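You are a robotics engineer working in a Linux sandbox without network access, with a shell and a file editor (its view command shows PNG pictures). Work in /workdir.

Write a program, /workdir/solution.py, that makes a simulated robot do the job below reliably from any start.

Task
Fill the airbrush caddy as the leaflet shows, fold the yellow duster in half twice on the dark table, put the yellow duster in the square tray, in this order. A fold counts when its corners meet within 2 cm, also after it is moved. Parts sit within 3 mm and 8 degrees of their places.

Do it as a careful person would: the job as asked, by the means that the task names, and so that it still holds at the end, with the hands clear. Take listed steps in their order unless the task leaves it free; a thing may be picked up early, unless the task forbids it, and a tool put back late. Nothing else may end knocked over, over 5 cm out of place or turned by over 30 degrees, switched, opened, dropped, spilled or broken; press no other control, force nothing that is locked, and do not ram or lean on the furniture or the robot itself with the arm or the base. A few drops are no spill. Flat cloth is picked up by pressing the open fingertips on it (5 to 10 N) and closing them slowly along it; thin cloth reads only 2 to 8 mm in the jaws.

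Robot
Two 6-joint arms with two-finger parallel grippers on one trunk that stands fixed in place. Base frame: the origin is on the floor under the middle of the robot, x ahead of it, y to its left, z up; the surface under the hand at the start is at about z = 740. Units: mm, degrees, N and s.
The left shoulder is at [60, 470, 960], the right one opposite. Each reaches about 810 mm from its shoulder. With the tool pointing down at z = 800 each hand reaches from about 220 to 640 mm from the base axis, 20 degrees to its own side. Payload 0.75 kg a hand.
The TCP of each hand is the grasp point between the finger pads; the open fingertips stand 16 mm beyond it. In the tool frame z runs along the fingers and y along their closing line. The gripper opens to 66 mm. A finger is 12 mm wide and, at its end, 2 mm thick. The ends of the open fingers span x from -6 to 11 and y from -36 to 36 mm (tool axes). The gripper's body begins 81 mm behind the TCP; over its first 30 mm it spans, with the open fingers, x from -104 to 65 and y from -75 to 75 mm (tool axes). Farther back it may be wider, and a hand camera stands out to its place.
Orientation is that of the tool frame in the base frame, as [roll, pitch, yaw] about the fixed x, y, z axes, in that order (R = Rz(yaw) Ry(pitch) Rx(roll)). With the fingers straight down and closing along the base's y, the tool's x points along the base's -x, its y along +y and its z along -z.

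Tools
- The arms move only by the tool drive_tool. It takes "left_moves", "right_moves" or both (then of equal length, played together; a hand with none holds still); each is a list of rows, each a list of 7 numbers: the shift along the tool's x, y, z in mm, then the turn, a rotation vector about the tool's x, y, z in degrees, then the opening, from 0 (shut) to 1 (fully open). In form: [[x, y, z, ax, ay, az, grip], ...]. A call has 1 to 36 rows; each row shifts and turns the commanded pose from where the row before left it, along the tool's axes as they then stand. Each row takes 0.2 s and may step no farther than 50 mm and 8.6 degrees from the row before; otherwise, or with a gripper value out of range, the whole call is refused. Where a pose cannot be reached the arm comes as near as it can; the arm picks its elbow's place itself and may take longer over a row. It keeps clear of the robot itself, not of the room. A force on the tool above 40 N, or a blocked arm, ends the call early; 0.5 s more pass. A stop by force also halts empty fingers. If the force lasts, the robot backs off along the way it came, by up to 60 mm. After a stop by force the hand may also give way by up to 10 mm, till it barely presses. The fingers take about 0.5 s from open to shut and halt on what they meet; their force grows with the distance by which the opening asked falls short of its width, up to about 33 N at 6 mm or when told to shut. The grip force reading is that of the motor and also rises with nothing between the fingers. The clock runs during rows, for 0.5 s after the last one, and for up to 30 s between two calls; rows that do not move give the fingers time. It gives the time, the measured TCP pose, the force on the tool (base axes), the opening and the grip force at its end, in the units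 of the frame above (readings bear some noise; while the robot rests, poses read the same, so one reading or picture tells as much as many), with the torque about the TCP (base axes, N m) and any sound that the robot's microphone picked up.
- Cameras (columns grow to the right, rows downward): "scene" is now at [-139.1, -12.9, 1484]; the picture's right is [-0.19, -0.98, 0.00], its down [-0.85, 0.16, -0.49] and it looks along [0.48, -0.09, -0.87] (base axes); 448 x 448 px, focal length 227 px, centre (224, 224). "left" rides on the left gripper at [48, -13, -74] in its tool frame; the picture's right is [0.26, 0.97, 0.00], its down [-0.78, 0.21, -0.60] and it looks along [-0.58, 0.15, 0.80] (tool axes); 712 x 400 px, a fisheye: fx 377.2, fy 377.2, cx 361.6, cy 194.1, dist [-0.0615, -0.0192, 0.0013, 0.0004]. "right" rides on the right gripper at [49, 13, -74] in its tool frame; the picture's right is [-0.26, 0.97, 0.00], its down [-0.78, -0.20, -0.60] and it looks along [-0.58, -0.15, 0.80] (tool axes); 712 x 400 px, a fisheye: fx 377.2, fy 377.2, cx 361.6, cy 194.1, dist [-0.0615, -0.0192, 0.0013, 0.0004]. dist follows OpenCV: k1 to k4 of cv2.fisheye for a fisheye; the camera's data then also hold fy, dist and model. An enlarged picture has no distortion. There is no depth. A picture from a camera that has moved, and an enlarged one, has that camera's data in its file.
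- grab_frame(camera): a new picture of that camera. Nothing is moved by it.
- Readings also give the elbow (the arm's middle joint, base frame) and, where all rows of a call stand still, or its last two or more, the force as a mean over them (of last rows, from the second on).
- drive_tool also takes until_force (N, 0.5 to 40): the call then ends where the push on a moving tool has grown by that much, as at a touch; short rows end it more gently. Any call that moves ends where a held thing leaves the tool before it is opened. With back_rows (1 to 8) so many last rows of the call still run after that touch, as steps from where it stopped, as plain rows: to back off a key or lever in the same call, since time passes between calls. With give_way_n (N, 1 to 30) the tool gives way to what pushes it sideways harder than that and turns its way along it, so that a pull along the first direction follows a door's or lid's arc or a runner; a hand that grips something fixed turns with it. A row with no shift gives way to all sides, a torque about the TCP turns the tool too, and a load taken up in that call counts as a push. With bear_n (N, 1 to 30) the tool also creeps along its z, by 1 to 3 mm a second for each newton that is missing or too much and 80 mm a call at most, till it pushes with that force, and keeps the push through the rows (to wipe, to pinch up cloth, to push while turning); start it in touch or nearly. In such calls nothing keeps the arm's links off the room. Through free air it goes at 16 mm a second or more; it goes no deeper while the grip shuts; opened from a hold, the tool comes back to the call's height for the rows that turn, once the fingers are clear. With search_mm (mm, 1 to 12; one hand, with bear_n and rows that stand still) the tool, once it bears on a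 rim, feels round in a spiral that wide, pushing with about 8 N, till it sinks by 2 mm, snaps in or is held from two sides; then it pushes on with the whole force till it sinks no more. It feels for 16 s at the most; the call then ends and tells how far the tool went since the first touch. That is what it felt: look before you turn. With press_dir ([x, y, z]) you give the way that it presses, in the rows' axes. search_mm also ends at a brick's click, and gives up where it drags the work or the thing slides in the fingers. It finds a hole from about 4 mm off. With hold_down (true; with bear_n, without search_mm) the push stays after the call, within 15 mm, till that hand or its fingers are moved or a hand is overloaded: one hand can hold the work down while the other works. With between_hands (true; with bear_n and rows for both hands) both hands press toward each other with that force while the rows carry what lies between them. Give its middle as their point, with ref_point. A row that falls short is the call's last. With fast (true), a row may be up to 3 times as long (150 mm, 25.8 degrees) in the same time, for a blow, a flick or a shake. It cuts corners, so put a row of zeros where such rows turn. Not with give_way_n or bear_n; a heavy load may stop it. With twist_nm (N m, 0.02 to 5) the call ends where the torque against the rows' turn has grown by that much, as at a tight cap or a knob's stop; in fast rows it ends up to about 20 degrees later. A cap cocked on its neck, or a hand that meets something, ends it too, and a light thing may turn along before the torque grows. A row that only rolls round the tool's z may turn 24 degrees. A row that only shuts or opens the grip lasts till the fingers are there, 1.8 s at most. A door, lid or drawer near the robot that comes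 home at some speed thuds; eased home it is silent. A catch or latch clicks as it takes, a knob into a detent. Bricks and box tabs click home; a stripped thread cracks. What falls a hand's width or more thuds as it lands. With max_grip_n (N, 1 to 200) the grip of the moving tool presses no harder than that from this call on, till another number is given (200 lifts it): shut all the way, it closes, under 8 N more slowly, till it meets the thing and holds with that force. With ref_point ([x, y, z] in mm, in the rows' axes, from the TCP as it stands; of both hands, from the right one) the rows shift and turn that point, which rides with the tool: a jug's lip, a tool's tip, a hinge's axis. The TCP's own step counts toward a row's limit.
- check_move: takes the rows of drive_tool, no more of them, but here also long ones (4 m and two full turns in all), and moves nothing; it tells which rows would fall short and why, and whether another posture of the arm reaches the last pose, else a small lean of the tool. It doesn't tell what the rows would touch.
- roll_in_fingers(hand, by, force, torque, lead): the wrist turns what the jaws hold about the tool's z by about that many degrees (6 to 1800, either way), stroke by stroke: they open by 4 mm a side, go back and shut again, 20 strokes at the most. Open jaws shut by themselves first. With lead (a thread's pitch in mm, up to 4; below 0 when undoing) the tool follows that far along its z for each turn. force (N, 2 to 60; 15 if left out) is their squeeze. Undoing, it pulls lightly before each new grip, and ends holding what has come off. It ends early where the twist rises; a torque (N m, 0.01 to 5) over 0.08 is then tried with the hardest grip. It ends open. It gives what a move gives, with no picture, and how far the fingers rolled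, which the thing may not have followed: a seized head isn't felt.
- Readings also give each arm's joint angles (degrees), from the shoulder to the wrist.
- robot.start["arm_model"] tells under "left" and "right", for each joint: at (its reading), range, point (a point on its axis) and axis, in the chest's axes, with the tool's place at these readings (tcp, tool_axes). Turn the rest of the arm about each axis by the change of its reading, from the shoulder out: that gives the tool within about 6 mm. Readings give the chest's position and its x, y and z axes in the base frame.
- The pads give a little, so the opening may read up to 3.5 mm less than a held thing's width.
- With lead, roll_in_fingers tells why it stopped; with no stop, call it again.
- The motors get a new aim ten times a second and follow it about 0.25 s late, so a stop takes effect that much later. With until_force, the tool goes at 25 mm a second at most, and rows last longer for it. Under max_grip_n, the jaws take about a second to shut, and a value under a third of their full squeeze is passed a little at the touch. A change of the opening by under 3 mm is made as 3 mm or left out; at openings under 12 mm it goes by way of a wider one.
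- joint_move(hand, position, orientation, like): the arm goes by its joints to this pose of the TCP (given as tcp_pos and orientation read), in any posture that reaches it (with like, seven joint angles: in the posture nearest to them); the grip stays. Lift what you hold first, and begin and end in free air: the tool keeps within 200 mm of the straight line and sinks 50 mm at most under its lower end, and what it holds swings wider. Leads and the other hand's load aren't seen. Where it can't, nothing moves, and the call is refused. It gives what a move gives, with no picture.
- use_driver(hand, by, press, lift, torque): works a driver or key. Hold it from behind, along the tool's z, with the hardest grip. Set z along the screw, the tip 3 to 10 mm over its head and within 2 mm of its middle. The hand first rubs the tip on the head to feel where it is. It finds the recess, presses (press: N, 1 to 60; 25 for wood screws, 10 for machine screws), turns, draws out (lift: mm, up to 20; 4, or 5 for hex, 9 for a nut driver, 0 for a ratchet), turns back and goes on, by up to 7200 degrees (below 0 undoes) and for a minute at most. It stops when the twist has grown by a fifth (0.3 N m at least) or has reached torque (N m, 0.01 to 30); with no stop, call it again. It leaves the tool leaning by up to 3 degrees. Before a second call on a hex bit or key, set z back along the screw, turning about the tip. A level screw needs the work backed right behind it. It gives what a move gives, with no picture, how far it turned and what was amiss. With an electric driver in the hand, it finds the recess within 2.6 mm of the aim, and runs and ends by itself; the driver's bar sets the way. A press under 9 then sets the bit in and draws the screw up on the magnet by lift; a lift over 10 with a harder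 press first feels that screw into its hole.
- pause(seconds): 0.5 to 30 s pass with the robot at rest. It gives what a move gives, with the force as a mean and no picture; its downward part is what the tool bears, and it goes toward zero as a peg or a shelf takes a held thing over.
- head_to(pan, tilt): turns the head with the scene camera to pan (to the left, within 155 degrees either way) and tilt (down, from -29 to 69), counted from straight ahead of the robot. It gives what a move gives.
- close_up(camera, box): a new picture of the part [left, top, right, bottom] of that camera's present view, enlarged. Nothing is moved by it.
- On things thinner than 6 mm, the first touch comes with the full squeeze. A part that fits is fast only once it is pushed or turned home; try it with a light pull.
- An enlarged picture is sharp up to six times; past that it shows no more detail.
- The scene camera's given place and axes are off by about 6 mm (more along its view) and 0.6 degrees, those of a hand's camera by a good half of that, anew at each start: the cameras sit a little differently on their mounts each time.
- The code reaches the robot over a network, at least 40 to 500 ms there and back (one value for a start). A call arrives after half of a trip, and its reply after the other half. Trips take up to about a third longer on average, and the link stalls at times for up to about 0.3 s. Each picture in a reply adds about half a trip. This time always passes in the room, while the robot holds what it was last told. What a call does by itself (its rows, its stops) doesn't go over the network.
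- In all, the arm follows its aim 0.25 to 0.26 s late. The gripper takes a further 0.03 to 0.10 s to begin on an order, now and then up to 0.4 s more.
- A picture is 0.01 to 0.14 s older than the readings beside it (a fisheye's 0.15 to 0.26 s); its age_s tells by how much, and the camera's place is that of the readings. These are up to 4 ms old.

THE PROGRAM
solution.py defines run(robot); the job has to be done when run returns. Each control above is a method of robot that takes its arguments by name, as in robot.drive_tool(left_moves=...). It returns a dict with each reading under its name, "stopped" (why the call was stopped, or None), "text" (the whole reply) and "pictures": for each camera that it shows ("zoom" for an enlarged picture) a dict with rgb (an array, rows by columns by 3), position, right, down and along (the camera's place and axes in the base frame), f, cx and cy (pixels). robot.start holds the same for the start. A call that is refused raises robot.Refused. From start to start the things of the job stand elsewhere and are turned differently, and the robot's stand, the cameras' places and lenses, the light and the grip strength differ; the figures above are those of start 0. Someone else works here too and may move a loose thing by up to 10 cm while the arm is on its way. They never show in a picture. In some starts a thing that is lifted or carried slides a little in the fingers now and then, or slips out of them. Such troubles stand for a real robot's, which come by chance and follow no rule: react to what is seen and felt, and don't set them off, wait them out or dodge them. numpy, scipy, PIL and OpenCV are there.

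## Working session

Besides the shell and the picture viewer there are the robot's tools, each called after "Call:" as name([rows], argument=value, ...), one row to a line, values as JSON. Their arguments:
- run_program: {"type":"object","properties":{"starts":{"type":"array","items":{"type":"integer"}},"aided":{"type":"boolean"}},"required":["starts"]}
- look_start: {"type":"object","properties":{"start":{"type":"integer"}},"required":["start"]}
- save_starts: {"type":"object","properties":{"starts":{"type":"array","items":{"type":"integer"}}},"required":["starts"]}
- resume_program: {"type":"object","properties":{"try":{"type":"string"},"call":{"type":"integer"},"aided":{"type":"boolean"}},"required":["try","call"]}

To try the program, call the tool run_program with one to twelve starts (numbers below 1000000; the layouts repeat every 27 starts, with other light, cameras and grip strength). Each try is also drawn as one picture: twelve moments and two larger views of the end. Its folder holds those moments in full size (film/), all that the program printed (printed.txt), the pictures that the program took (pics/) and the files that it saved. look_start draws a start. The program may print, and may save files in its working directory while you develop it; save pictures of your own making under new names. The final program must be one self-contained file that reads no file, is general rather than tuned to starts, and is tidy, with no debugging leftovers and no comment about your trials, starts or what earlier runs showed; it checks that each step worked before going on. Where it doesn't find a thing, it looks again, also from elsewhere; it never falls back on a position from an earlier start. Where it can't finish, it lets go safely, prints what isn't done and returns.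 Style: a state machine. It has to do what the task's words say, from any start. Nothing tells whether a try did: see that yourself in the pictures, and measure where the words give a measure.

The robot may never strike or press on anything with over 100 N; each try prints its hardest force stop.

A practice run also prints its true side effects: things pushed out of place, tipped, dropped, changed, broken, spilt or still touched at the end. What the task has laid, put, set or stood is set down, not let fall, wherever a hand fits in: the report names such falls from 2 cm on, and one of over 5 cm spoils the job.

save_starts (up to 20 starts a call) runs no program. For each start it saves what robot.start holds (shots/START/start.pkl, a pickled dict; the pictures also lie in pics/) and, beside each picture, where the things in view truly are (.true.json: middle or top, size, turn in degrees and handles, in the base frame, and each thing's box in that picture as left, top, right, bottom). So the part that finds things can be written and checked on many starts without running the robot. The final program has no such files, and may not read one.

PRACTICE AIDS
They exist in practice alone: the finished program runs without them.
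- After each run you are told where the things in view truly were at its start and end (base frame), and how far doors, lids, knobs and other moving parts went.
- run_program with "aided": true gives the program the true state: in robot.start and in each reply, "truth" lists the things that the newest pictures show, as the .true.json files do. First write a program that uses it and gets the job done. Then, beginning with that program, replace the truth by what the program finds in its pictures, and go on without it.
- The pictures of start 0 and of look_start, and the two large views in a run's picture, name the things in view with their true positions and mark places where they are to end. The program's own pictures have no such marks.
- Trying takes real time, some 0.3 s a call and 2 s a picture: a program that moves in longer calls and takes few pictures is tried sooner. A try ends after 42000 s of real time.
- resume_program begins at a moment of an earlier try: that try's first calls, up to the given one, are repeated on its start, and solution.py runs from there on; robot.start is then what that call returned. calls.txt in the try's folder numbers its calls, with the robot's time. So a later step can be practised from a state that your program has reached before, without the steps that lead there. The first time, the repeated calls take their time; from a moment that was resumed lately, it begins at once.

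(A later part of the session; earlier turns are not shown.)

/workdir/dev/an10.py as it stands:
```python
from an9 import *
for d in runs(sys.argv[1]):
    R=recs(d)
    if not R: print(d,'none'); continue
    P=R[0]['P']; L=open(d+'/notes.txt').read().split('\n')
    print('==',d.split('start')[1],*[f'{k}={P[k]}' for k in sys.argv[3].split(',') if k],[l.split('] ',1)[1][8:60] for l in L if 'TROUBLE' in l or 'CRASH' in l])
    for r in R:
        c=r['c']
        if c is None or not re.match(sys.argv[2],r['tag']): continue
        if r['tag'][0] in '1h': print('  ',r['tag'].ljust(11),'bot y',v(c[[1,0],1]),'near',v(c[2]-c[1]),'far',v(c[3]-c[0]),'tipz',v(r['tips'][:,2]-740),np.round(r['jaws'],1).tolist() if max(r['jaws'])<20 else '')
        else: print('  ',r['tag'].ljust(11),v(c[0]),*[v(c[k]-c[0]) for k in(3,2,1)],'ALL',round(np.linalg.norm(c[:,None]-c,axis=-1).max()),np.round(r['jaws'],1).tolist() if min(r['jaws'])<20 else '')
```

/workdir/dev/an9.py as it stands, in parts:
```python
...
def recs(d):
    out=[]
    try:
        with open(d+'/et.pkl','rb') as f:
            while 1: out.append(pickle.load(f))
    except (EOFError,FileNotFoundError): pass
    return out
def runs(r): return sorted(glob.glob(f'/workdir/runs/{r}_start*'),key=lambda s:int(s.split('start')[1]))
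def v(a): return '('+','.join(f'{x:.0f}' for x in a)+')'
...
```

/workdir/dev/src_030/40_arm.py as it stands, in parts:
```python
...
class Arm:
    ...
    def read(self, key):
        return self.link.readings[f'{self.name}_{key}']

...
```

```bash
cd /workdir/dev; cat > an15.py <<'EOF'
from an9 import *
num=lambda l:[float(x) for x in re.findall(r'-?\d+\.?\d*(?:e-?\d+)?',l.split('] ',1)[1])]
for d in runs(sys.argv[1]):
    R=recs(d); L=open(d+'/notes.txt').read().split('\n')
    i0=next((i for i,l in enumerate(L) if 'WALL half' in l),None)
    if i0 is None: continue
    print('==',d[-4:],R[0]['P'].get('pure'))
    for i,b in enumerate(R):
        if b['tag']!='2 before' or b['c'] is None: continue
        t=next((r for r in R[i+1:] if r['tag'] in('2 taken','2 before')),None)
        s=b['extra']['set']; e=b['extra']['edges'][-1]; c=b['c']
        if c[:,2].min()<700 or abs(c[0,0]-c[1,0])<225: break
        res='..' if t is None or t['tag']!='2 taken' or t['c'] is None else ('OK' if t['c'][[1,2],2].min()>746 else '--')
        print(res,'f',s['force'],'s',s['share'],'o',s['opening'],s['rise'],'l',int(s['lean']),'in',int(s['inset']),'c1',v(c[1,:2]),'c2-c1',v(c[2]-c[1]),'e-c1',v((e-c[1])[:2]),*([] if res=='..' else ['->',v(t['c'][1]-c[1]),v(t['c'][2]-c[2]),'c0',v((t['c'][0]-c[0])[:2]),t['jaws'][1],'u',round(float(t['extra']['under']),1)]))
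EOF
python an15.py 031
```

```text
== 4071 0
-- f 4 s 1 o 56 (4.5, 4.5) l 0 in 59 c1 (290,-154) c2-c1 (10,-4,0) e-c1 (-1,60) -> (29,-7,0) (30,33,38) c0 (25,3) 1.8 u 1.0
-- f 9 s 0 o 44 (3.2, 3.2) l -8 in 59 c1 (319,-161) c2-c1 (5,2,2) e-c1 (-2,60) -> (-24,-9,0) (-33,13,22) c0 (-21,8) 1.8 u 1.0
-- f 9 s 1 o 44 (3.5, 6) l -8 in 59 c1 (293,-173) c2-c1 (-5,7,4) e-c1 (-16,64) -> (-5,1,0) (-1,50,22) c0 (-8,1) 1.8 u 1.0
-- f 4 s 1 o 44 (4.5, 4.5) l -8 in 59 c1 (288,-175) c2-c1 (-13,20,0) e-c1 (-6,59) -> (16,2,-1) (35,-5,48) c0 (14,4) 1.8 u 1.0
-- f 4 s 1 o 44 (4.5, 4.5) l 0 in 59 c1 (301,-173) c2-c1 (-14,10,6) e-c1 (-14,54) -> (5,-6,0) (32,-2,45) c0 (2,2) 2.0 u 1.0
.. f 15 s 1 o 56 (3.2, 3.2) l 0 in 59 c1 (306,-179) c2-c1 (-15,11,0) e-c1 (-20,71)
OK f 9 s 1 o 56 (3.2, 3.2) l -8 in 59 c1 (306,-180) c2-c1 (-15,10,1) e-c1 (-23,69) -> (9,17,27) (26,12,66) c0 (0,5) 3.5 u 0.9
== 4103 1
-- f 9 s 0.5 o 56 (4.5, 4.5) l 0 in 63 c1 (381,-152) c2-c1 (7,-10,0) e-c1 (-2,59) -> (9,-12,0) (14,38,15) c0 (8,5) 1.7 u 1.0
-- f 9 s 1 o 44 (4.5, 4.5) l -8 in 91 c1 (390,-164) c2-c1 (5,27,2) e-c1 (-12,95) -> (12,33,0) (13,9,3) c0 (8,-5) 1.7 u 1.0
-- f 9 s 1 o 56 (4.5, 4.5) l -8 in 35 c1 (395,-168) c2-c1 (2,4,2) e-c1 (-2,41) -> (25,-2,0) (43,-2,47) c0 (20,7) 2.0 u 0.9
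-- f 9 s 1 o 56 (3.5, 6) l -8 in 63 c1 (417,-171) c2-c1 (-9,3,1) e-c1 (-15,68) -> (9,29,0) (19,15,36) c0 (10,1) 2.2 u 0.4
.. f 15 s 1 o 56 (3.2, 3.2) l -8 in 91 c1 (424,-166) c2-c1 (-10,1,0) e-c1 (-19,96)
OK f 4 s 0.5 o 44 (2, 2) l -8 in 35 c1 (424,-167) c2-c1 (-10,1,0) e-c1 (-1,39) -> (21,2,50) (30,3,52) c0 (-20,-7) 2.8 u 1.0
OK f 4 s 1 o 44 (2, 2) l 0 in 63 c1 (408,-165) c2-c1 (-7,6,8) e-c1 (-8,54) -> (26,14,69) (35,4,69) c0 (-9,-1) 2.5 u 1.0
-- f 9 s 0.5 o 56 (4.5, 4.5) l -8 in 91 c1 (391,-166) c2-c1 (-6,10,0) e-c1 (-14,91) -> (1,25,0) (-3,29,24) c0 (-18,19) 3.6 u 0.2
.. f 15 s 1 o 44 (2, 2) l -8 in 35 c1 (372,-181) c2-c1 (-17,15,1) e-c1 (-8,49)
OK f 9 s 1 o 56 (3.5, 6) l 0 in 63 c1 (372,-182) c2-c1 (-17,15,0) e-c1 (-9,76) -> (24,14,46) (36,19,60) c0 (6,-2) 2.8 u 0.8
.. f 9 s 1 o 44 (3.2, 3.2) l 0 in 91 c1 (369,-184) c2-c1 (-16,15,0) e-c1 (-11,94)
OK f 4 s 1 o 44 (3.2, 3.2) l -8 in 35 c1 (346,-184) c2-c1 (0,17,-17) e-c1 (-6,40) -> (34,4,65) (24,6,60) c0 (-10,-4) 2.2 u 0.7
.. f 9 s 1 o 56 (4.5, 4.5) l -8 in 63 c1 (348,-199) c2-c1 (-15,26,-21) e-c1 (-15,68)
== 4109 0
-- f 9 s 0.5 o 56 (3.5, 6) l 0 in 59 c1 (375,-146) c2-c1 (6,-4,0) e-c1 (-5,59) -> (3,6,0) (-1,28,8) c0 (4,8) 1.1 u 1.0
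-- f 9 s 1 o 44 (3.2, 3.2) l 0 in 59 c1 (379,-141) c2-c1 (-1,10,1) e-c1 (-3,55) -> (8,-2,0) (43,-1,71) c0 (6,-4) 2.2 u 0.7
-- f 4 s 0 o 56 (3.5, 6) l -8 in 59 c1 (387,-143) c2-c1 (-11,7,4) e-c1 (-6,68) -> (-18,-8,0) (-7,11,46) c0 (-18,6) 1.9 u 1.0
.. f 15 s 1 o 44 (3.2, 3.2) l 0 in 59 c1 (367,-153) c2-c1 (-18,18,4) e-c1 (-13,78)
.. f 15 s 1 o 44 (3.5, 6) l -8 in 59 c1 (367,-154) c2-c1 (-18,19,4) e-c1 (-9,61)
.. f 15 s 1 o 44 (2, 2) l 0 in 59 c1 (367,-154) c2-c1 (-18,19,3) e-c1 (-11,66)
OK f 9 s 1 o 44 (2, 2) l -8 in 59 c1 (367,-154) c2-c1 (-18,19,3) e-c1 (-10,60) -> (33,23,56) (44,5,51) c0 (-5,-3) 2.8 u 0.8
== 4143 1
.. f 15 s 0 o 56 (4.5, 4.5) l -8 in 55 c1 (313,-134) c2-c1 (16,-4,0) e-c1 (5,38)
OK f 9 s 0 o 56 (2, 2) l 0 in 75 c1 (313,-134) c2-c1 (16,-4,0) e-c1 (6,56) -> (-6,17,62) (-30,-8,53) c0 (-43,14) 4.4 u 1.0
OK f 9 s 1 o 44 (3.2, 3.2) l 0 in 35 c1 (265,-124) c2-c1 (13,-31,0) e-c1 (2,8) -> (57,-8,47) (36,0,71) c0 (2,-2) 2.9 u 1.0
OK f 4 s 1 o 44 (4.5, 4.5) l -8 in 55 c1 (278,-135) c2-c1 (-9,-20,2) e-c1 (-6,37) -> (31,-7,43) (34,-8,58) c0 (2,2) 3.1 u 0.7
OK f 9 s 1 o 56 (4.5, 4.5) l -8 in 75 c1 (270,-140) c2-c1 (-7,-18,3) e-c1 (-7,58) -> (31,6,44) (24,7,48) c0 (13,-2) 3.1 u 0.7
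OK f 9 s 1 o 56 (4.5, 4.5) l -8 in 35 c1 (271,-140) c2-c1 (-6,-16,2) e-c1 (-8,21) -> (55,-9,49) (55,-8,68) c0 (7,3) 3.1 u 0.0
.. f 15 s 1 o 44 (3.5, 6) l -8 in 55 c1 (282,-152) c2-c1 (-8,-14,6) e-c1 (-1,40)
OK f 4 s 1 o 56 (4.5, 4.5) l -8 in 75 c1 (282,-152) c2-c1 (-8,-14,6) e-c1 (-8,61) -> (30,-1,45) (31,-5,46) c0 (7,0) 3.1 u 0.4
.. f 15 s 1 o 56 (4.5, 4.5) l -8 in 35 c1 (282,-155) c2-c1 (-5,-15,4) e-c1 (-8,20)
.. f 15 s 1 o 44 (3.2, 3.2) l 0 in 55 c1 (282,-155) c2-c1 (-5,-15,4) e-c1 (-1,41)
OK f 9 s 1 o 56 (2, 2) l 0 in 75 c1 (282,-155) c2-c1 (-5,-15,4) e-c1 (-2,59) -> (38,13,59) (32,6,63) c0 (-2,-3) 2.3 u 1.0
.. f 15 s 1 o 44 (2, 2) l -8 in 35 c1 (279,-152) c2-c1 (-9,-16,1) e-c1 (-13,15)
OK f 9 s 1 o 44 (4.5, 4.5) l -8 in 55 c1 (275,-153) c2-c1 (-6,-17,0) e-c1 (4,41) -> (39,-7,49) (38,-6,63) c0 (4,1) 2.9 u 0.4
.. f 15 s 1 o 56 (3.2, 3.2) l 0 in 75 c1 (279,-163) c2-c1 (-8,-12,0) e-c1 (-2,69)
.. f 15 s 1 o 44 (2, 2) l 0 in 35 c1 (279,-163) c2-c1 (-8,-12,0) e-c1 (-6,29)
OK f 4 s 1 o 44 (3.2, 3.2) l 0 in 55 c1 (276,-164) c2-c1 (-6,-13,0) e-c1 (3,49) -> (35,-1,52) (32,1,61) c0 (-5,0) 3.6 u 0.7
.. f 15 s 1 o 44 (3.2, 3.2) l 0 in 75 c1 (272,-166) c2-c1 (-6,-11,1) e-c1 (-1,69)
OK f 4 s 1 o 44 (4.5, 4.5) l -8 in 35 c1 (272,-166) c2-c1 (-6,-11,2) e-c1 (-6,26) -> (36,1,45) (39,0,65) c0 (-12,-6) 2.9 u 1.0
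.. f 15 s 1 o 44 (3.5, 6) l -8 in 55 c1 (266,-170) c2-c1 (-9,-8,6) e-c1 (-8,46)
.. f 15 s 1 o 56 (4.5, 4.5) l 0 in 75 c1 (266,-170) c2-c1 (-9,-8,6) e-c1 (-9,65)
.. f 15 s 1 o 56 (3.2, 3.2) l -8 in 35 c1 (266,-170) c2-c1 (-9,-8,6) e-c1 (-3,26)
.. f 9 s 1 o 44 (3.5, 6) l -8 in 55 c1 (265,-170) c2-c1 (-9,-9,5) e-c1 (-7,45)
OK f 4 s 1 o 56 (2, 2) l -8 in 75 c1 (265,-170) c2-c1 (-9,-9,5) e-c1 (-8,65) -> (28,12,49) (31,10,49) c0 (-7,-5) 2.7 u 1.0
.. f 9 s 1 o 44 (3.5, 6) l 20 in 35 c1 (249,-163) c2-c1 (-3,-10,-1) e-c1 (4,19)
== 4165 0
OK f 4 s 1 o 56 (3.2, 3.2) l -8 in 60 c1 (323,-151) c2-c1 (7,-1,0) e-c1 (-2,63) -> (26,16,53) (20,8,55) c0 (-4,-2) 3.3 u 1.0
== 4210 1
.. f 15 s 0 o 44 (4.5, 4.5) l 0 in 63 c1 (342,-158) c2-c1 (3,0,2) e-c1 (-3,67)
.. f 15 s 0.5 o 56 (4.5, 4.5) l -8 in 92 c1 (342,-158) c2-c1 (3,0,2) e-c1 (-6,98)
-- f 9 s 0 o 56 (4.5, 4.5) l -8 in 35 c1 (342,-158) c2-c1 (3,0,2) e-c1 (0,37) -> (-17,-2,0) (2,0,46) c0 (-18,-4) 1.8 u 1.0
-- f 4 s 1 o 44 (4.5, 4.5) l -8 in 63 c1 (325,-160) c2-c1 (-8,5,0) e-c1 (-6,70) -> (13,-3,0) (44,-1,56) c0 (11,-1) 2.0 u 1.0
-- f 9 s 1 o 44 (2, 2) l -8 in 92 c1 (334,-163) c2-c1 (-8,7,0) e-c1 (-6,101) -> (10,40,0) (10,37,18) c0 (-6,-1) 2.9 u 1.0
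-- f 4 s 0 o 56 (4.5, 4.5) l -8 in 35 c1 (326,-166) c2-c1 (-10,11,0) e-c1 (-4,41) -> (-19,2,0) (18,3,56) c0 (-23,-6) 1.8 u 1.0
OK f 9 s 1 o 44 (4.5, 4.5) l -8 in 63 c1 (306,-163) c2-c1 (-12,12,1) e-c1 (-6,70) -> (10,20,41) (24,14,57) c0 (-5,6) 2.9 u 0.7
.. f 15 s 1 o 56 (3.5, 6) l -8 in 92 c1 (294,-160) c2-c1 (-6,21,-4) e-c1 (5,94)
OK f 9 s 1 o 44 (2, 2) l 0 in 35 c1 (294,-160) c2-c1 (-6,20,-4) e-c1 (2,38) -> (30,-3,48) (45,-12,55) c0 (-3,4) 3.3 u 1.0
.. f 15 s 1 o 56 (3.5, 6) l -8 in 63 c1 (292,-169) c2-c1 (0,14,-4) e-c1 (-1,66)
.. f 9 s 1 o 56 (2, 2) l 0 in 92 c1 (292,-170) c2-c1 (0,14,-4) e-c1 (-5,94)
== 4230 0
.. f 9 s 0.5 o 44 (4.5, 4.5) l -8 in 64 c1 (297,-99) c2-c1 (3,2,2) e-c1 (-4,67)
OK f 4 s 0.5 o 44 (3.2, 3.2) l 0 in 64 c1 (305,-97) c2-c1 (2,0,2) e-c1 (-3,67) -> (9,0,49) (0,7,54) c0 (-16,6) 2.1 u 1.0
== 4247 1
OK f 4 s 1 o 56 (2, 2) l -8 in 59 c1 (378,-90) c2-c1 (7,-7,0) e-c1 (-5,60) -> (22,24,59) (7,23,57) c0 (-17,-2) 3.0 u 0.8
OK f 9 s 1 o 44 (3.5, 6) l 0 in 83 c1 (356,-77) c2-c1 (2,-16,1) e-c1 (-5,79) -> (22,16,8) (11,26,16) c0 (2,6) 3.1 u 1.0
OK f 4 s 1 o 44 (4.5, 4.5) l 0 in 35 c1 (351,-97) c2-c1 (3,-8,1) e-c1 (2,32) -> (46,-4,43) (51,-6,52) c0 (-10,4) 6.5 u 1.0
.. f 9 s 1 o 56 (4.5, 4.5) l -8 in 59 c1 (355,-104) c2-c1 (-3,-9,-2) e-c1 (-2,51)
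== 4282 0
OK f 9 s 0.5 o 44 (3.2, 3.2) l 0 in 61 c1 (320,-155) c2-c1 (7,-4,0) e-c1 (-2,68) -> (5,8,41) (16,18,65) c0 (-10,4) 2.2 u 1.0
== 4312 1
.. f 15 s 0 o 56 (3.5, 6) l -8 in 63 c1 (375,-150) c2-c1 (6,-13,0) e-c1 (-5,53)
OK f 9 s 0.5 o 56 (3.2, 3.2) l -8 in 92 c1 (375,-150) c2-c1 (6,-13,0) e-c1 (-8,82) -> (1,36,24) (-8,42,19) c0 (-15,7) 2.7 u 1.0
.. f 15 s 1 o 56 (4.5, 4.5) l -8 in 35 c1 (353,-148) c2-c1 (2,-9,0) e-c1 (-2,26)
OK f 9 s 1 o 44 (2, 2) l -8 in 63 c1 (353,-148) c2-c1 (2,-10,0) e-c1 (0,56) -> (28,17,44) (18,13,50) c0 (3,1) 3.1 u 0.3
OK f 9 s 1 o 56 (3.2, 3.2) l -8 in 92 c1 (351,-148) c2-c1 (-1,-7,-1) e-c1 (-12,90) -> (27,48,14) (13,47,18) c0 (-6,2) 2.3 u 0.7
.. f 9 s 1 o 44 (4.5, 4.5) l -8 in 35 c1 (345,-148) c2-c1 (-1,-13,-2) e-c1 (-4,24)
.. f 9 s 1 o 44 (4.5, 4.5) l -8 in 63 c1 (352,-145) c2-c1 (-4,-10,-5) e-c1 (-21,53)
== 4331 0
.. f 9 s 0.5 o 56 (4.5, 4.5) l -8 in 58 c1 (368,-152) c2-c1 (9,-8,0) e-c1 (-0,57)
-- f 9 s 0.5 o 56 (3.5, 6) l 0 in 58 c1 (379,-148) c2-c1 (9,-11,0) e-c1 (1,58) -> (-1,2,0) (2,33,20) c0 (2,1) 1.8 u 1.0
-- f 9 s 1 o 56 (4.5, 4.5) l -8 in 58 c1 (378,-146) c2-c1 (8,-4,2) e-c1 (1,62) -> (8,-7,0) (30,-7,46) c0 (8,4) 2.8 u 1.0
OK f 4 s 1 o 56 (3.2, 3.2) l 0 in 58 c1 (386,-153) c2-c1 (7,-6,0) e-c1 (2,62) -> (24,33,56) (20,20,68) c0 (-4,-1) 2.8 u 1.0
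== 4357 1
-- f 4 s 0.5 o 44 (3.5, 6) l 0 in 63 c1 (368,-150) c2-c1 (4,0,2) e-c1 (-4,66) -> (0,-2,0) (2,9,25) c0 (-2,1) 1.6 u 0.9
.. f 15 s 1 o 44 (4.5, 4.5) l -8 in 91 c1 (366,-152) c2-c1 (-1,2,4) e-c1 (-9,98)
OK f 9 s 1 o 56 (4.5, 4.5) l -8 in 35 c1 (366,-154) c2-c1 (-1,2,3) e-c1 (-5,38) -> (64,-6,63) (54,-6,52) c0 (25,2) 2.3 u 1.0
OK f 9 s 0.5 o 44 (2, 2) l 0 in 63 c1 (384,-169) c2-c1 (-8,9,4) e-c1 (-12,70) -> (-17,36,35) (-2,14,64) c0 (-32,0) 3.0 u 1.0
.. f 15 s 1 o 56 (2, 2) l 0 in 91 c1 (348,-165) c2-c1 (-8,8,1) e-c1 (-18,101)
OK f 4 s 1 o 44 (2, 2) l -8 in 35 c1 (348,-165) c2-c1 (-8,7,1) e-c1 (-1,43) -> (47,11,61) (50,6,57) c0 (0,-1) 3.2 u 0.7
OK f 9 s 1 o 56 (3.2, 3.2) l 0 in 63 c1 (352,-161) c2-c1 (-9,4,6) e-c1 (-7,53) -> (49,-4,34) (62,-11,48) c0 (4,14) 6.9 u 1.0
.. f 9 s 1 o 44 (3.5, 6) l 0 in 91 c1 (354,-172) c2-c1 (-6,9,-7) e-c1 (-25,90)
.. f 9 s 1 o 56 (3.5, 6) l -8 in 35 c1 (342,-175) c2-c1 (-4,5,-6) e-c1 (-9,40)
```

```bash
cd /workdir/dev; python an10.py 031 'half$|2 risen|2 half|2 at|2 laid|2 parted|2 opened|quarter|stowed' flip,push,pure | awk '/^==/{p=($0~/pure=0/)} p' | uniq | cut -c1-200; for s in 4165 4230 4282 4331; do ls ../runs/031_start$s/ov | tr '\n' ' ' | cut -c1-1500 | sed 's/.*half/half/'; echo; done; cat ov.py
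```

```text
== 4071 flip=1 push=22 pure=0 []
   half        bot y (-154,-149) near (10,-4,0) far (0,10,2) tipz (301,300) 
   2 opened    (575,-146,741) (-1,10,2) (-251,-13,2) (-256,-15,0) ALL 256 
   2 opened    (551,-138,741) (-14,0,4) (-263,-28,4) (-258,-35,0) ALL 265 
   2 opened    (543,-137,741) (-18,-4,4) (-267,-15,1) (-255,-38,0) ALL 267 
   2 opened    (557,-133,741) (-18,-4,5) (-270,-30,6) (-256,-40,0) ALL 272 
   2 opened    (559,-131,741) (-19,-5,5) (-268,-37,0) (-253,-48,0) ALL 271 
   2 risen     (443,-149,741) (-36,-16,0) (-162,-19,174) (-173,31,110) ALL 238 [66.0, 3.5]
   2 at 66     (442,-150,741) (-36,-13,2) (-77,1,98) (-120,51,46) ALL 138 [66.0, 3.2]
   2 at 40     (442,-149,741) (-36,-15,2) (-51,3,74) (-95,40,23) ALL 106 [66.0, 3.2]
   2 laid      (442,-150,741) (-36,-14,0) (-36,3,49) (-85,27,18) ALL 91 [66.0, 3.2]
   2 parted    (442,-150,741) (-36,-15,0) (30,15,10) (-88,32,6) ALL 119 
   2 opened    (442,-150,741) (-36,-15,0) (30,15,9) (-88,32,6) ALL 119 
== 4109 flip=1 push=0 pure=0 ['fill the fingers do not get round the moisture trap', 'fill the fingers do not get round the small colour c']
   half        bot y (-146,-139) near (6,-4,0) far (-4,2,4) tipz (298,305) 
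   2 opened    (639,-131,741) (-5,1,5) (-261,0,1) (-260,-10,0) ALL 261 
   2 opened    (645,-135,741) (-13,-9,2) (-269,-1,4) (-258,-8,0) ALL 269 
   2 opened    (625,-128,741) (-20,-14,2) (-276,-7,4) (-258,-25,0) ALL 276 
   2 risen     (498,-145,741) (-24,-17,0) (-162,11,155) (-153,9,159) ALL 224 [65.5, 2.8]
   2 at 66     (497,-145,741) (-22,-16,3) (-87,15,88) (-81,19,88) ALL 125 [65.5, 2.8]
   2 at 40     (497,-145,741) (-22,-16,3) (-59,16,62) (-54,20,61) ALL 87 [65.5, 2.8]
   2 laid      (497,-145,741) (-22,-16,2) (-39,14,36) (-34,19,36) ALL 55 [65.5, 2.8]
   2 opened    (497,-145,741) (-22,-16,2) (31,26,7) (-1,18,3) ALL 68 
   quarter     (497,-145,741) (-22,-16,2) (31,26,7) (-1,18,3) ALL 68 
   stowed      (570,-234,745) (22,-32,0) (-18,20,6) (-4,-15,4) ALL 66 
== 4165 flip=0 push=22 pure=0 []
   half        bot y (-151,-151) near (7,-1,0) far (-2,9,3) tipz (301,301) 
   2 risen     (316,-148,776) (3,7,11) (-31,0,240) (-34,9,238) ALL 242 [65.9, 3.3]
   2 half down (361,-141,741) (20,-1,1) (117,-4,120) (113,5,118) ALL 168 [65.9, 3.3]
   2 at 66     (362,-141,741) (19,-1,1) (30,18,78) (30,27,75) ALL 85 [65.9, 3.3]
   2 at 40     (361,-141,741) (20,-1,1) (7,14,50) (8,20,48) ALL 53 [65.9, 3.3]
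   2 laid      (361,-141,741) (20,-2,1) (-11,22,20) (-10,25,21) ALL 45 [65.9, 3.3]
   2 opened    (361,-141,741) (20,-2,1) (-14,9,0) (-16,13,0) ALL 39 
   quarter     (361,-141,741) (20,-2,1) (-14,9,0) (-16,13,0) ALL 39 
   stowed      (392,-304,745) (6,-14,0) (4,7,3) (8,12,0) ALL 26 
== 4230 flip=1 push=0 pure=0 []
   half        bot y (-99,-97) near (3,2,2) far (-7,2,3) tipz (299,301) 
   2 risen     (454,-94,741) (-12,0,4) (-178,3,153) (-193,16,128) ALL 235 [66.1, 2.1]
   2 at 66     (454,-94,741) (-13,0,7) (-57,1,76) (-64,-1,65) ALL 95 [66.1, 2.1]
   2 at 40     (454,-94,741) (-13,0,6) (-38,-2,46) (-39,-2,38) ALL 60 [66.1, 2.1]
   2 laid      (454,-95,741) (-11,-2,1) (-19,-1,25) (-16,1,14) ALL 31 [66.1, 2.1]
   2 opened    (454,-94,741) (-11,-3,1) (5,6,4) (-16,2,11) ALL 22 
   quarter     (454,-95,741) (-11,-2,1) (5,7,5) (-17,3,11) ALL 23 
   stowed      (476,-170,745) (4,-14,0) (-2,2,4) (-2,-20,10) ALL 23 
== 4282 flip=1 push=22 pure=0 []
   half        bot y (-155,-159) near (7,-4,0) far (-4,5,2) tipz (300,300) 
   2 risen     (467,-158,741) (-9,4,5) (-174,14,148) (-178,8,140) ALL 229 [65.9, 2.2]
   2 at 66     (467,-158,741) (-10,4,2) (-74,8,81) (-89,6,80) ALL 120 [65.9, 2.2]
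   2 at 40     (467,-158,741) (-9,5,2) (-40,5,55) (-60,2,55) ALL 81 [65.9, 2.2]
   2 laid      (467,-158,741) (-9,4,2) (-18,7,34) (-43,7,46) ALL 63 [65.9, 2.2]
   2 parted    (467,-158,741) (-9,4,2) (-6,3,8) (-25,-7,11) ALL 28 
   2 opened    (467,-158,741) (-9,4,2) (-6,3,8) (-25,-7,11) ALL 28 
   quarter     (467,-158,741) (-9,4,2) (-6,3,8) (-25,-7,11) ALL 28 
   stowed      (511,-315,745) (-2,-15,2) (-2,-14,7) (13,-31,8) ALL 35 
== 4331 flip=1 push=0 pure=0 []
   half        bot y (-152,-151) near (9,-8,0) far (0,7,4) tipz (300,304) 
   2 opened    (638,-151,741) (-1,7,4) (-252,1,2) (-260,5,0) ALL 260 
   2 opened    (646,-147,741) (-3,7,5) (-253,-12,0) (-260,-6,0) ALL 260 
   2 risen     (479,-162,741) (-8,0,1) (-152,19,160) (-154,35,151) ALL 222 [66.1, 2.8]
   2 at 66     (480,-161,741) (-8,1,4) (-107,17,77) (-105,20,78) ALL 133 [66.1, 2.8]
   2 at 40     (480,-161,741) (-7,1,4) (-80,17,49) (-78,19,50) ALL 95 [66.1, 2.8]
   2 laid      (480,-161,741) (-7,-1,1) (-59,17,20) (-58,19,21) ALL 65 [66.1, 2.8]
   2 opened    (480,-161,741) (-7,-2,1) (29,6,4) (13,16,17) ALL 37 
   quarter     (480,-161,741) (-7,-2,1) (29,6,4) (13,16,17) ALL 37 
   stowed      (578,-228,745) (1,-10,2) (-10,25,3) (-18,4,17) ALL 37 
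half_down.jpg 158_082_c_2_corner.jpg 160_083_c_2_corner.jpg 162_084_c_2_at_66.jpg 164_085_c_2_at_40.jpg 165_086_c_2_seen_at_40.jpg 168_087_c_2_laid.jpg 171_088_c_2_opened.jpg 180_089.jpg 181_090_c_quarter.jpg 183_091_c_3_edge.jpg 191_092_c_3_swung.jpg 193_093_c_3_over_tray.j

half.jpg 133_049_c_2_edge.jpg 145_050_c_2_edge.jpg 153_051_c_2_under.jpg 155_052_c_2_risen.jpg 156_053_c_2_corner.jpg 158_054_c_2_corner.jpg 160_055_c_2_at_66.jpg 162_056_c_2_at_40.jpg 163_057_c_2_seen_at_40.jpg 167_058_c_2_laid.jpg 170_059_c_2_opened.jpg 179_060.jpg 180_061_c_quarter.jpg 182_062_c_3_edge.jpg 191_063_c_3_swung.jpg 193_064_c_3_over_tray.jpg 195_065_c_3_laid.jpg 198_066_c_3_opened.jpg 208_067_c_stowed.jpg 

half.jpg 163_056_c_2_edge.jpg 172_057_c_2_under.jpg 174_058_c_2_risen.jpg 175_059_c_2_corner.jpg 177_060_c_2_corner.jpg 179_061_c_2_at_66.jpg 181_062_c_2_at_40.jpg 182_063_c_2_seen_at_40.jpg 185_064_c_2_laid.jpg 187_065_c_2_parted.jpg 190_066_c_2_opened.jpg 200_067.jpg 201_068_c_quarter.jpg 203_069_c_3_edge.jpg 213_070_c_3_swung.jpg 215_071_c_3_over_tray.jpg 217_072_c_3_laid.jpg 220_073_c_3_opened.jpg 230_074_c_stowed.jpg 

half.jpg 158_094_c_2_edge.jpg 172_095_c_2_edge.jpg 182_096_c_2_under.jpg 186_097_c_2_opened.jpg 189_098_c_2_edge.jpg 200_099_c_2_under.jpg 204_100_c_2_opened.jpg 207_101_c_2_edge.jpg 216_102_c_2_under.jpg 

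import sys,glob,cv2,numpy as np
# usage: ov.py size run:pattern ...
size=int(sys.argv[1]); ims=[]
for a in sys.argv[2:]:
    r,pats=a.split(':')
    for p in pats.split(','):
        for f in sorted(glob.glob(f'/workdir/runs/{r}/ov/*{p}*.jpg')): ims.append(cv2.resize(cv2.imread(f),(size,size),interpolation=cv2.INTER_AREA))
cols=min(len(ims),2000//size); ims+=[ims[0]*0]*(-len(ims)%cols)
cv2.imwrite('/workdir/dev/a.png',np.vstack([np.hstack(ims[i:i+cols]) for i in range(0,len(ims),cols)]))
```

```bash
cd /workdir/dev; python ov.py 390 031_start4165:2_under,2_half_down,2_at_40,2_laid,c_quarter 031_start4230:2_under,2_risen,2_at_40,2_laid,c_quarter 031_start4282:2_under,2_risen,2_at_40,2_laid,c_quarter 031_start4331:2_risen,2_at_66,2_at_40,2_laid,c_quarter
```

```text
(no output)
```

View /workdir/dev/a.png

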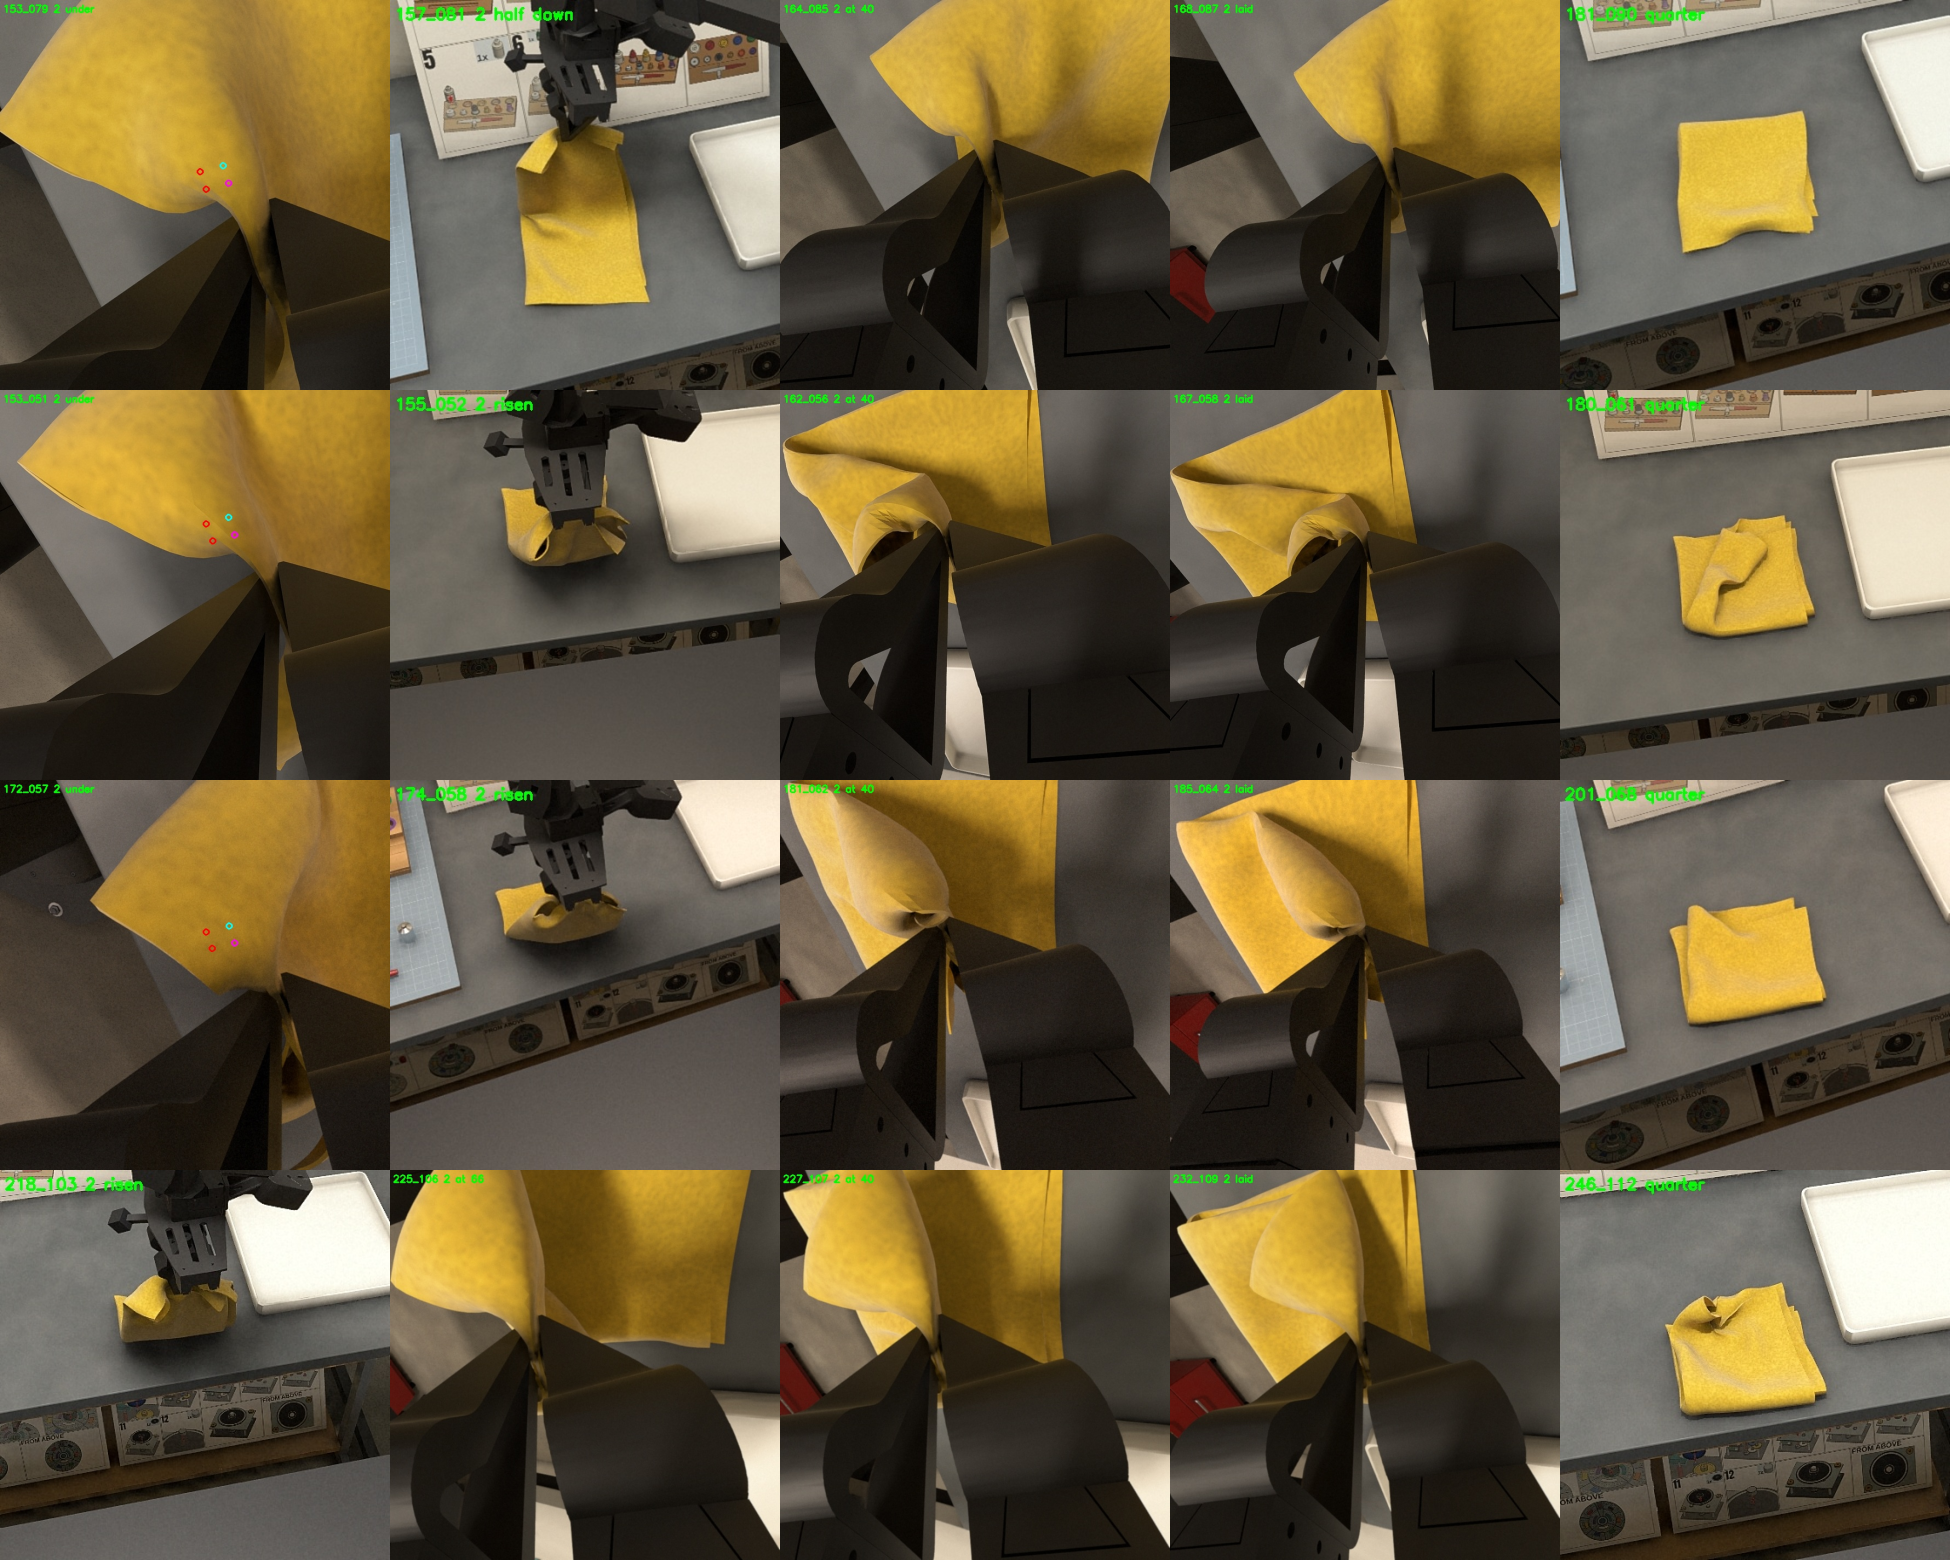

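```bash
cd /workdir/dev; cat drv/util.py; ls ../runs | sed 's/_start.*//' | uniq -c | tr '\n' ' '; ls ../runs/031_start4165; grep -n "" ../runs/031_start4165/calls.txt | sed -n '138,175p' | cut -c1-110
```

```text
def dump(rgb, tag):
    _state['n'] += 1; os.makedirs('ov', exist_ok=True); name = f"{_state['calls']:03d}_{_state['n']:03d}"
    im = rgb[:, :, ::-1].copy(); cv2.putText(im, name + ' ' + tag, (5, 22), 0, .6, (0, 255, 0), 2); cv2.imwrite(f'ov/{name}_c_{tag.replace(" ", "_")}.jpg', im)
def tell(r, tag):
    d = truth_things(r).get('yellow duster')
    if d:
        c = np.array(d['own_corners'])
        note('TRUTH', tag, str(c.astype(int).tolist()), d.get('lies_open'), d.get('top_z'), 'pairs', norm(c[0] - c[3]), norm(c[1] - c[2]), 'all', norm(c[:, None] - c).max())
def handsnap(arm, tag, points=None):
    v = arm.look(frame_at(carry(arm.T, (0, 0, 16)), 55) if points is None else points); dump(v.rgb, tag); return v
def cloth_look(job, tag):
    view = job.look_over(job.world.duster.middle - 100 * Y); tell(_last[0], tag)
    pickle.dump(dict(rgb=view.rgb, f=view.f, centre=view.centre, T=view.T, balance=view.balance), open(f'{tag}.pkl', 'wb'))
    job.world.duster = d = Cloth(view); note('cloth', d.corners[:, :2].ravel(), d.area, d.whole)
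    dump(job.head.glance(frame_at(d.middle, 140)).rgb, tag); return view
_last = [None]; _job = [None]; _call2 = Link.call
def _keep(self, c, **k):
    _last[0] = r = _call2(self, c, **k); return r
Link.call = _keep
def snap(job, tag, half=160):
    dump(job.head.glance(frame_at((job.world.tray.middle if 'tray' in _state else job.world.duster.middle) + 40 * Z - 20 * X, half)).rgb, tag); tell(_last[0], tag)
def wall(tag): note('WALL', tag, time.strftime('%H:%M:%S'))
def clear_duster(robot):
    wall('start'); job = Job(robot); job.survey(); d = job.world.duster
    hull = cv2.convexHull(np.float32(d.outline[:, :2]))
    on = [n for n, p in job.world.parts.items() if cv2.pointPolygonTest(hull, tuple(map(float, p.middle[:2])), True) > -38]
    note('ON', str(on))
    Job.waiting = property(lambda self: [n for n in self.PARTS if n in on and n not in self.placed and self.failures[n] < 4])
    job.run(job.fill); cloth_look(job, 'cleared')
    job.alone(job.arms[0]); calibrate_over_duster(job.world, job.arms[0], 2); job.alone(job.arms[1])
    return job

def quiet(f):
    import traceback
    try: f()
    except Exception as e: note('CRASH', traceback.format_exc()[-700:])
      1 003       1 004       4 005       3 006       1 007       3 008       1 009       2 010       1 011       1 012       1 013       1 014       6 015       9 016      12 017      12 018      12 019      12 020      12 021       1 022      12 023       2 024       2 025      12 026      12 027      12 028      12 029      12 030      12 031 calls.pkl
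calls.txt
et.pkl
film
film.png
flat_78.pkl
half_143.pkl
jobs
notes.txt
ov
pics
printed.txt
quarter_180.pkl
solution.py
stowed_207.pkl
138:138 381.2 s close_up
139:139 381.6 s close_up
140:140 382.1 s close_up
141:141 382.5 s close_up
142:142 382.9 s close_up
143:143 383.4 s close_up
144:144 384.8 s close_up
145:145 391.9 s drive_tool
146:146 392.3 s close_up
147:147 394.6 s drive_tool
148:148 396.0 s drive_tool
149:149 397.8 s drive_tool
150:150 402.4 s drive_tool
151:151 404.7 s drive_tool
152:152 408.0 s drive_tool
153:153 408.3 s close_up
154:154 415.3 s drive_tool
155:155 415.6 s close_up
156:156 423.0 s drive_tool
157:157 423.4 s close_up
158:158 423.8 s close_up
159:159 426.9 s drive_tool
160:160 427.2 s close_up
161:161 430.4 s drive_tool
162:162 430.7 s close_up
163:163 434.4 s drive_tool
164:164 434.8 s close_up
165:165 435.3 s close_up
166:166 438.2 s drive_tool
167:167 439.6 s drive_tool
168:168 439.9 s close_up
169:169 441.7 s drive_tool
170:170 443.8 s drive_tool
171:171 444.1 s close_up
172:172 447.4 s drive_tool
173:173 453.9 s drive_tool
174:174 455.2 s head_to
175:175 455.5 s close_up
```

```bash
cd /workdir/dev; sed -n '/WALL half/,/WALL quarter/p' ../runs/031_start4165/notes.txt | cut -c1-170; grep WALL ../runs/031_start*/notes.txt | cut -d: -f1,2 | awk '{print $0}' | sed 's/..\/runs\///; s/\/notes.txt//' | cut -c1-70 | grep -E "4165|4230|4282|4357"
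```

```text
[143 381s] WALL half 09:51:57
[144 381s] STATE fold_again
[146 392s] edge right [-0.96  1.58  0.  ]
[147 395s] through [-8.    3.27] [-0.72 -0.67 -0.13 55.9 ]
[148 396s] TRUTH 2 before [[585, -151, 741], [325, -151, 741], [332, -152, 741], [583, -142, 744]] 0.51 755.0 pairs 9.7 7.07 all 260.0
[148 396s] tilts 3.27 10.73 [ 53.  37.  97.   1.  37. 137.  54.  37. 100. -15.  29. 151.]
[149 398s] press [ 0.61 -2.74 -2.19  1.    1.8  13.8 ]
[150 402s] closed [-14.43   2.93  -1.77  -6.2   -3.5   13.9    4.1    9.6 ]
[151 405s] through [-8.    3.27] [ 4.11 -7.31 -5.58  3.3 ]
[152 408s] through [-8.  0.] [ 0.68 -1.87 -0.71  3.3 ]
[153 408s] under 0.98793507
[153 408s] TRUTH 2 taken [[581, -153, 741], [351, -135, 794], [352, -144, 796], [579, -143, 744]] 0.43 812.0 pairs 10.63 9.27 all 236.71
[153 408s] JUDGED 0.98793507 [794. 796.]
[154 415s] through [-8.  0.] [ 0.63  0.47 -4.34  3.3 ]
[155 415s] TRUTH 2 risen [[318, -148, 776], [284, -139, 1014], [287, -148, 1016], [321, -141, 787]] 0.09 1035.0 pairs 13.38 9.7 all 241.99
[156 423s] through [-8.  0.] [ 0.46 -0.97 -0.96  3.3 ]
[157 423s] TRUTH 2 half down [[363, -141, 741], [476, -136, 859], [480, -145, 861], [383, -142, 742]] 0.28 880.0 pairs 20.05 10.05 all 167.65
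[158 423s] corner right [ 360.67 -139.53  743.  ] [-4.95 13.28  0.  ]
[159 427s] through [-8.  0.] [ 1.1  -0.24 -3.53  3.3 ]
[160 427s] corner right [ 360.67 -139.53  743.  ] [0. 0. 0.]
[161 430s] through [-8.  0.] [ 0.28  0.71 -0.58  3.3 ]
[162 430s] TRUTH 2 at 66 [[364, -141, 741], [394, -114, 816], [394, -123, 819], [383, -142, 742]] 0.27 836.0 pairs 19.05 9.49 all 85.49
[163 434s] through [-8.  0.] [ 1.05 -0.73  0.26  3.3 ]
[164 434s] TRUTH 2 at 40 [[363, -141, 741], [371, -121, 789], [370, -127, 791], [383, -142, 742]] 0.26 811.0 pairs 20.05 6.4 all 52.87
[165 434s] TRUTH 2 seen at 40 [[363, -141, 741], [371, -121, 789], [370, -127, 791], [383, -142, 742]] 0.26 811.0 pairs 20.05 6.4 all 52.87
[166 438s] through [-8.  0.] [0.83 0.45 2.82 3.3 ]
[168 440s] TRUTH 2 laid [[363, -141, 741], [353, -116, 762], [352, -119, 761], [383, -143, 742]] 0.26 788.0 pairs 20.12 3.32 all 45.04
[170 444s] through [-8.  0.] [-0.89  0.11 -0.02 44.  ]
[171 444s] TRUTH 2 opened [[363, -141, 741], [347, -128, 741], [349, -132, 741], [383, -143, 742]] 0.28 777.0 pairs 20.12 4.47 all 39.01
[172 447s] through [-8.  0.] [-0.1  -1.65  2.4  44.  ]
[172 447s] STATE see_duster
[180 455s] tray match 1.0 [ 470. -348.  740.]
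[180 455s]   search tray [-1.99  3.57  0.21 -0.1  -0.02 -0.09] 0.93 120
[180 455s] cloth quarter [ 346.57 -130.25  492.32 -158.38  510.43  -32.74  357.65   -9.64] [155.85 134.53] 18600.0 True tray [ 468.01 -344.41  751.21]
[180 455s] TRUTH quarter [[363, -141, 741], [347, -128, 741], [349, -132, 741], [383, -143, 742]] 0.28 777.0 pairs 20.12 4.47 all 39.01
[180 455s] WALL quarter 09:56:35
031_start4165:[0 0s] WALL start 09
031_start4165:[78 227s] WALL flat 09
031_start4165:[143 381s] WALL half 09
031_start4165:[180 455s] WALL quarter 09
031_start4165:[207 515s] WALL stowed 10
031_start4165:[208 515s] WALL end 10
031_start4230:[0 0s] WALL start 09
031_start4230:[65 143s] WALL flat 09
031_start4230:[130 288s] WALL half 09
031_start4230:[179 372s] WALL quarter 09
031_start4230:[207 431s] WALL stowed 09
031_start4230:[208 431s] WALL end 09
031_start4282:[0 0s] WALL start 09
031_start4282:[91 201s] WALL flat 09
031_start4282:[160 347s] WALL half 09
031_start4282:[200 406s] WALL quarter 09
031_start4282:[229 466s] WALL stowed 09
031_start4282:[230 466s] WALL end 09
031_start4357:[0 0s] WALL start 09
031_start4357:[182 373s] WALL flat 09
031_start4357:[246 506s] WALL half 09
031_start4357:[415 744s] WALL end 10
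```

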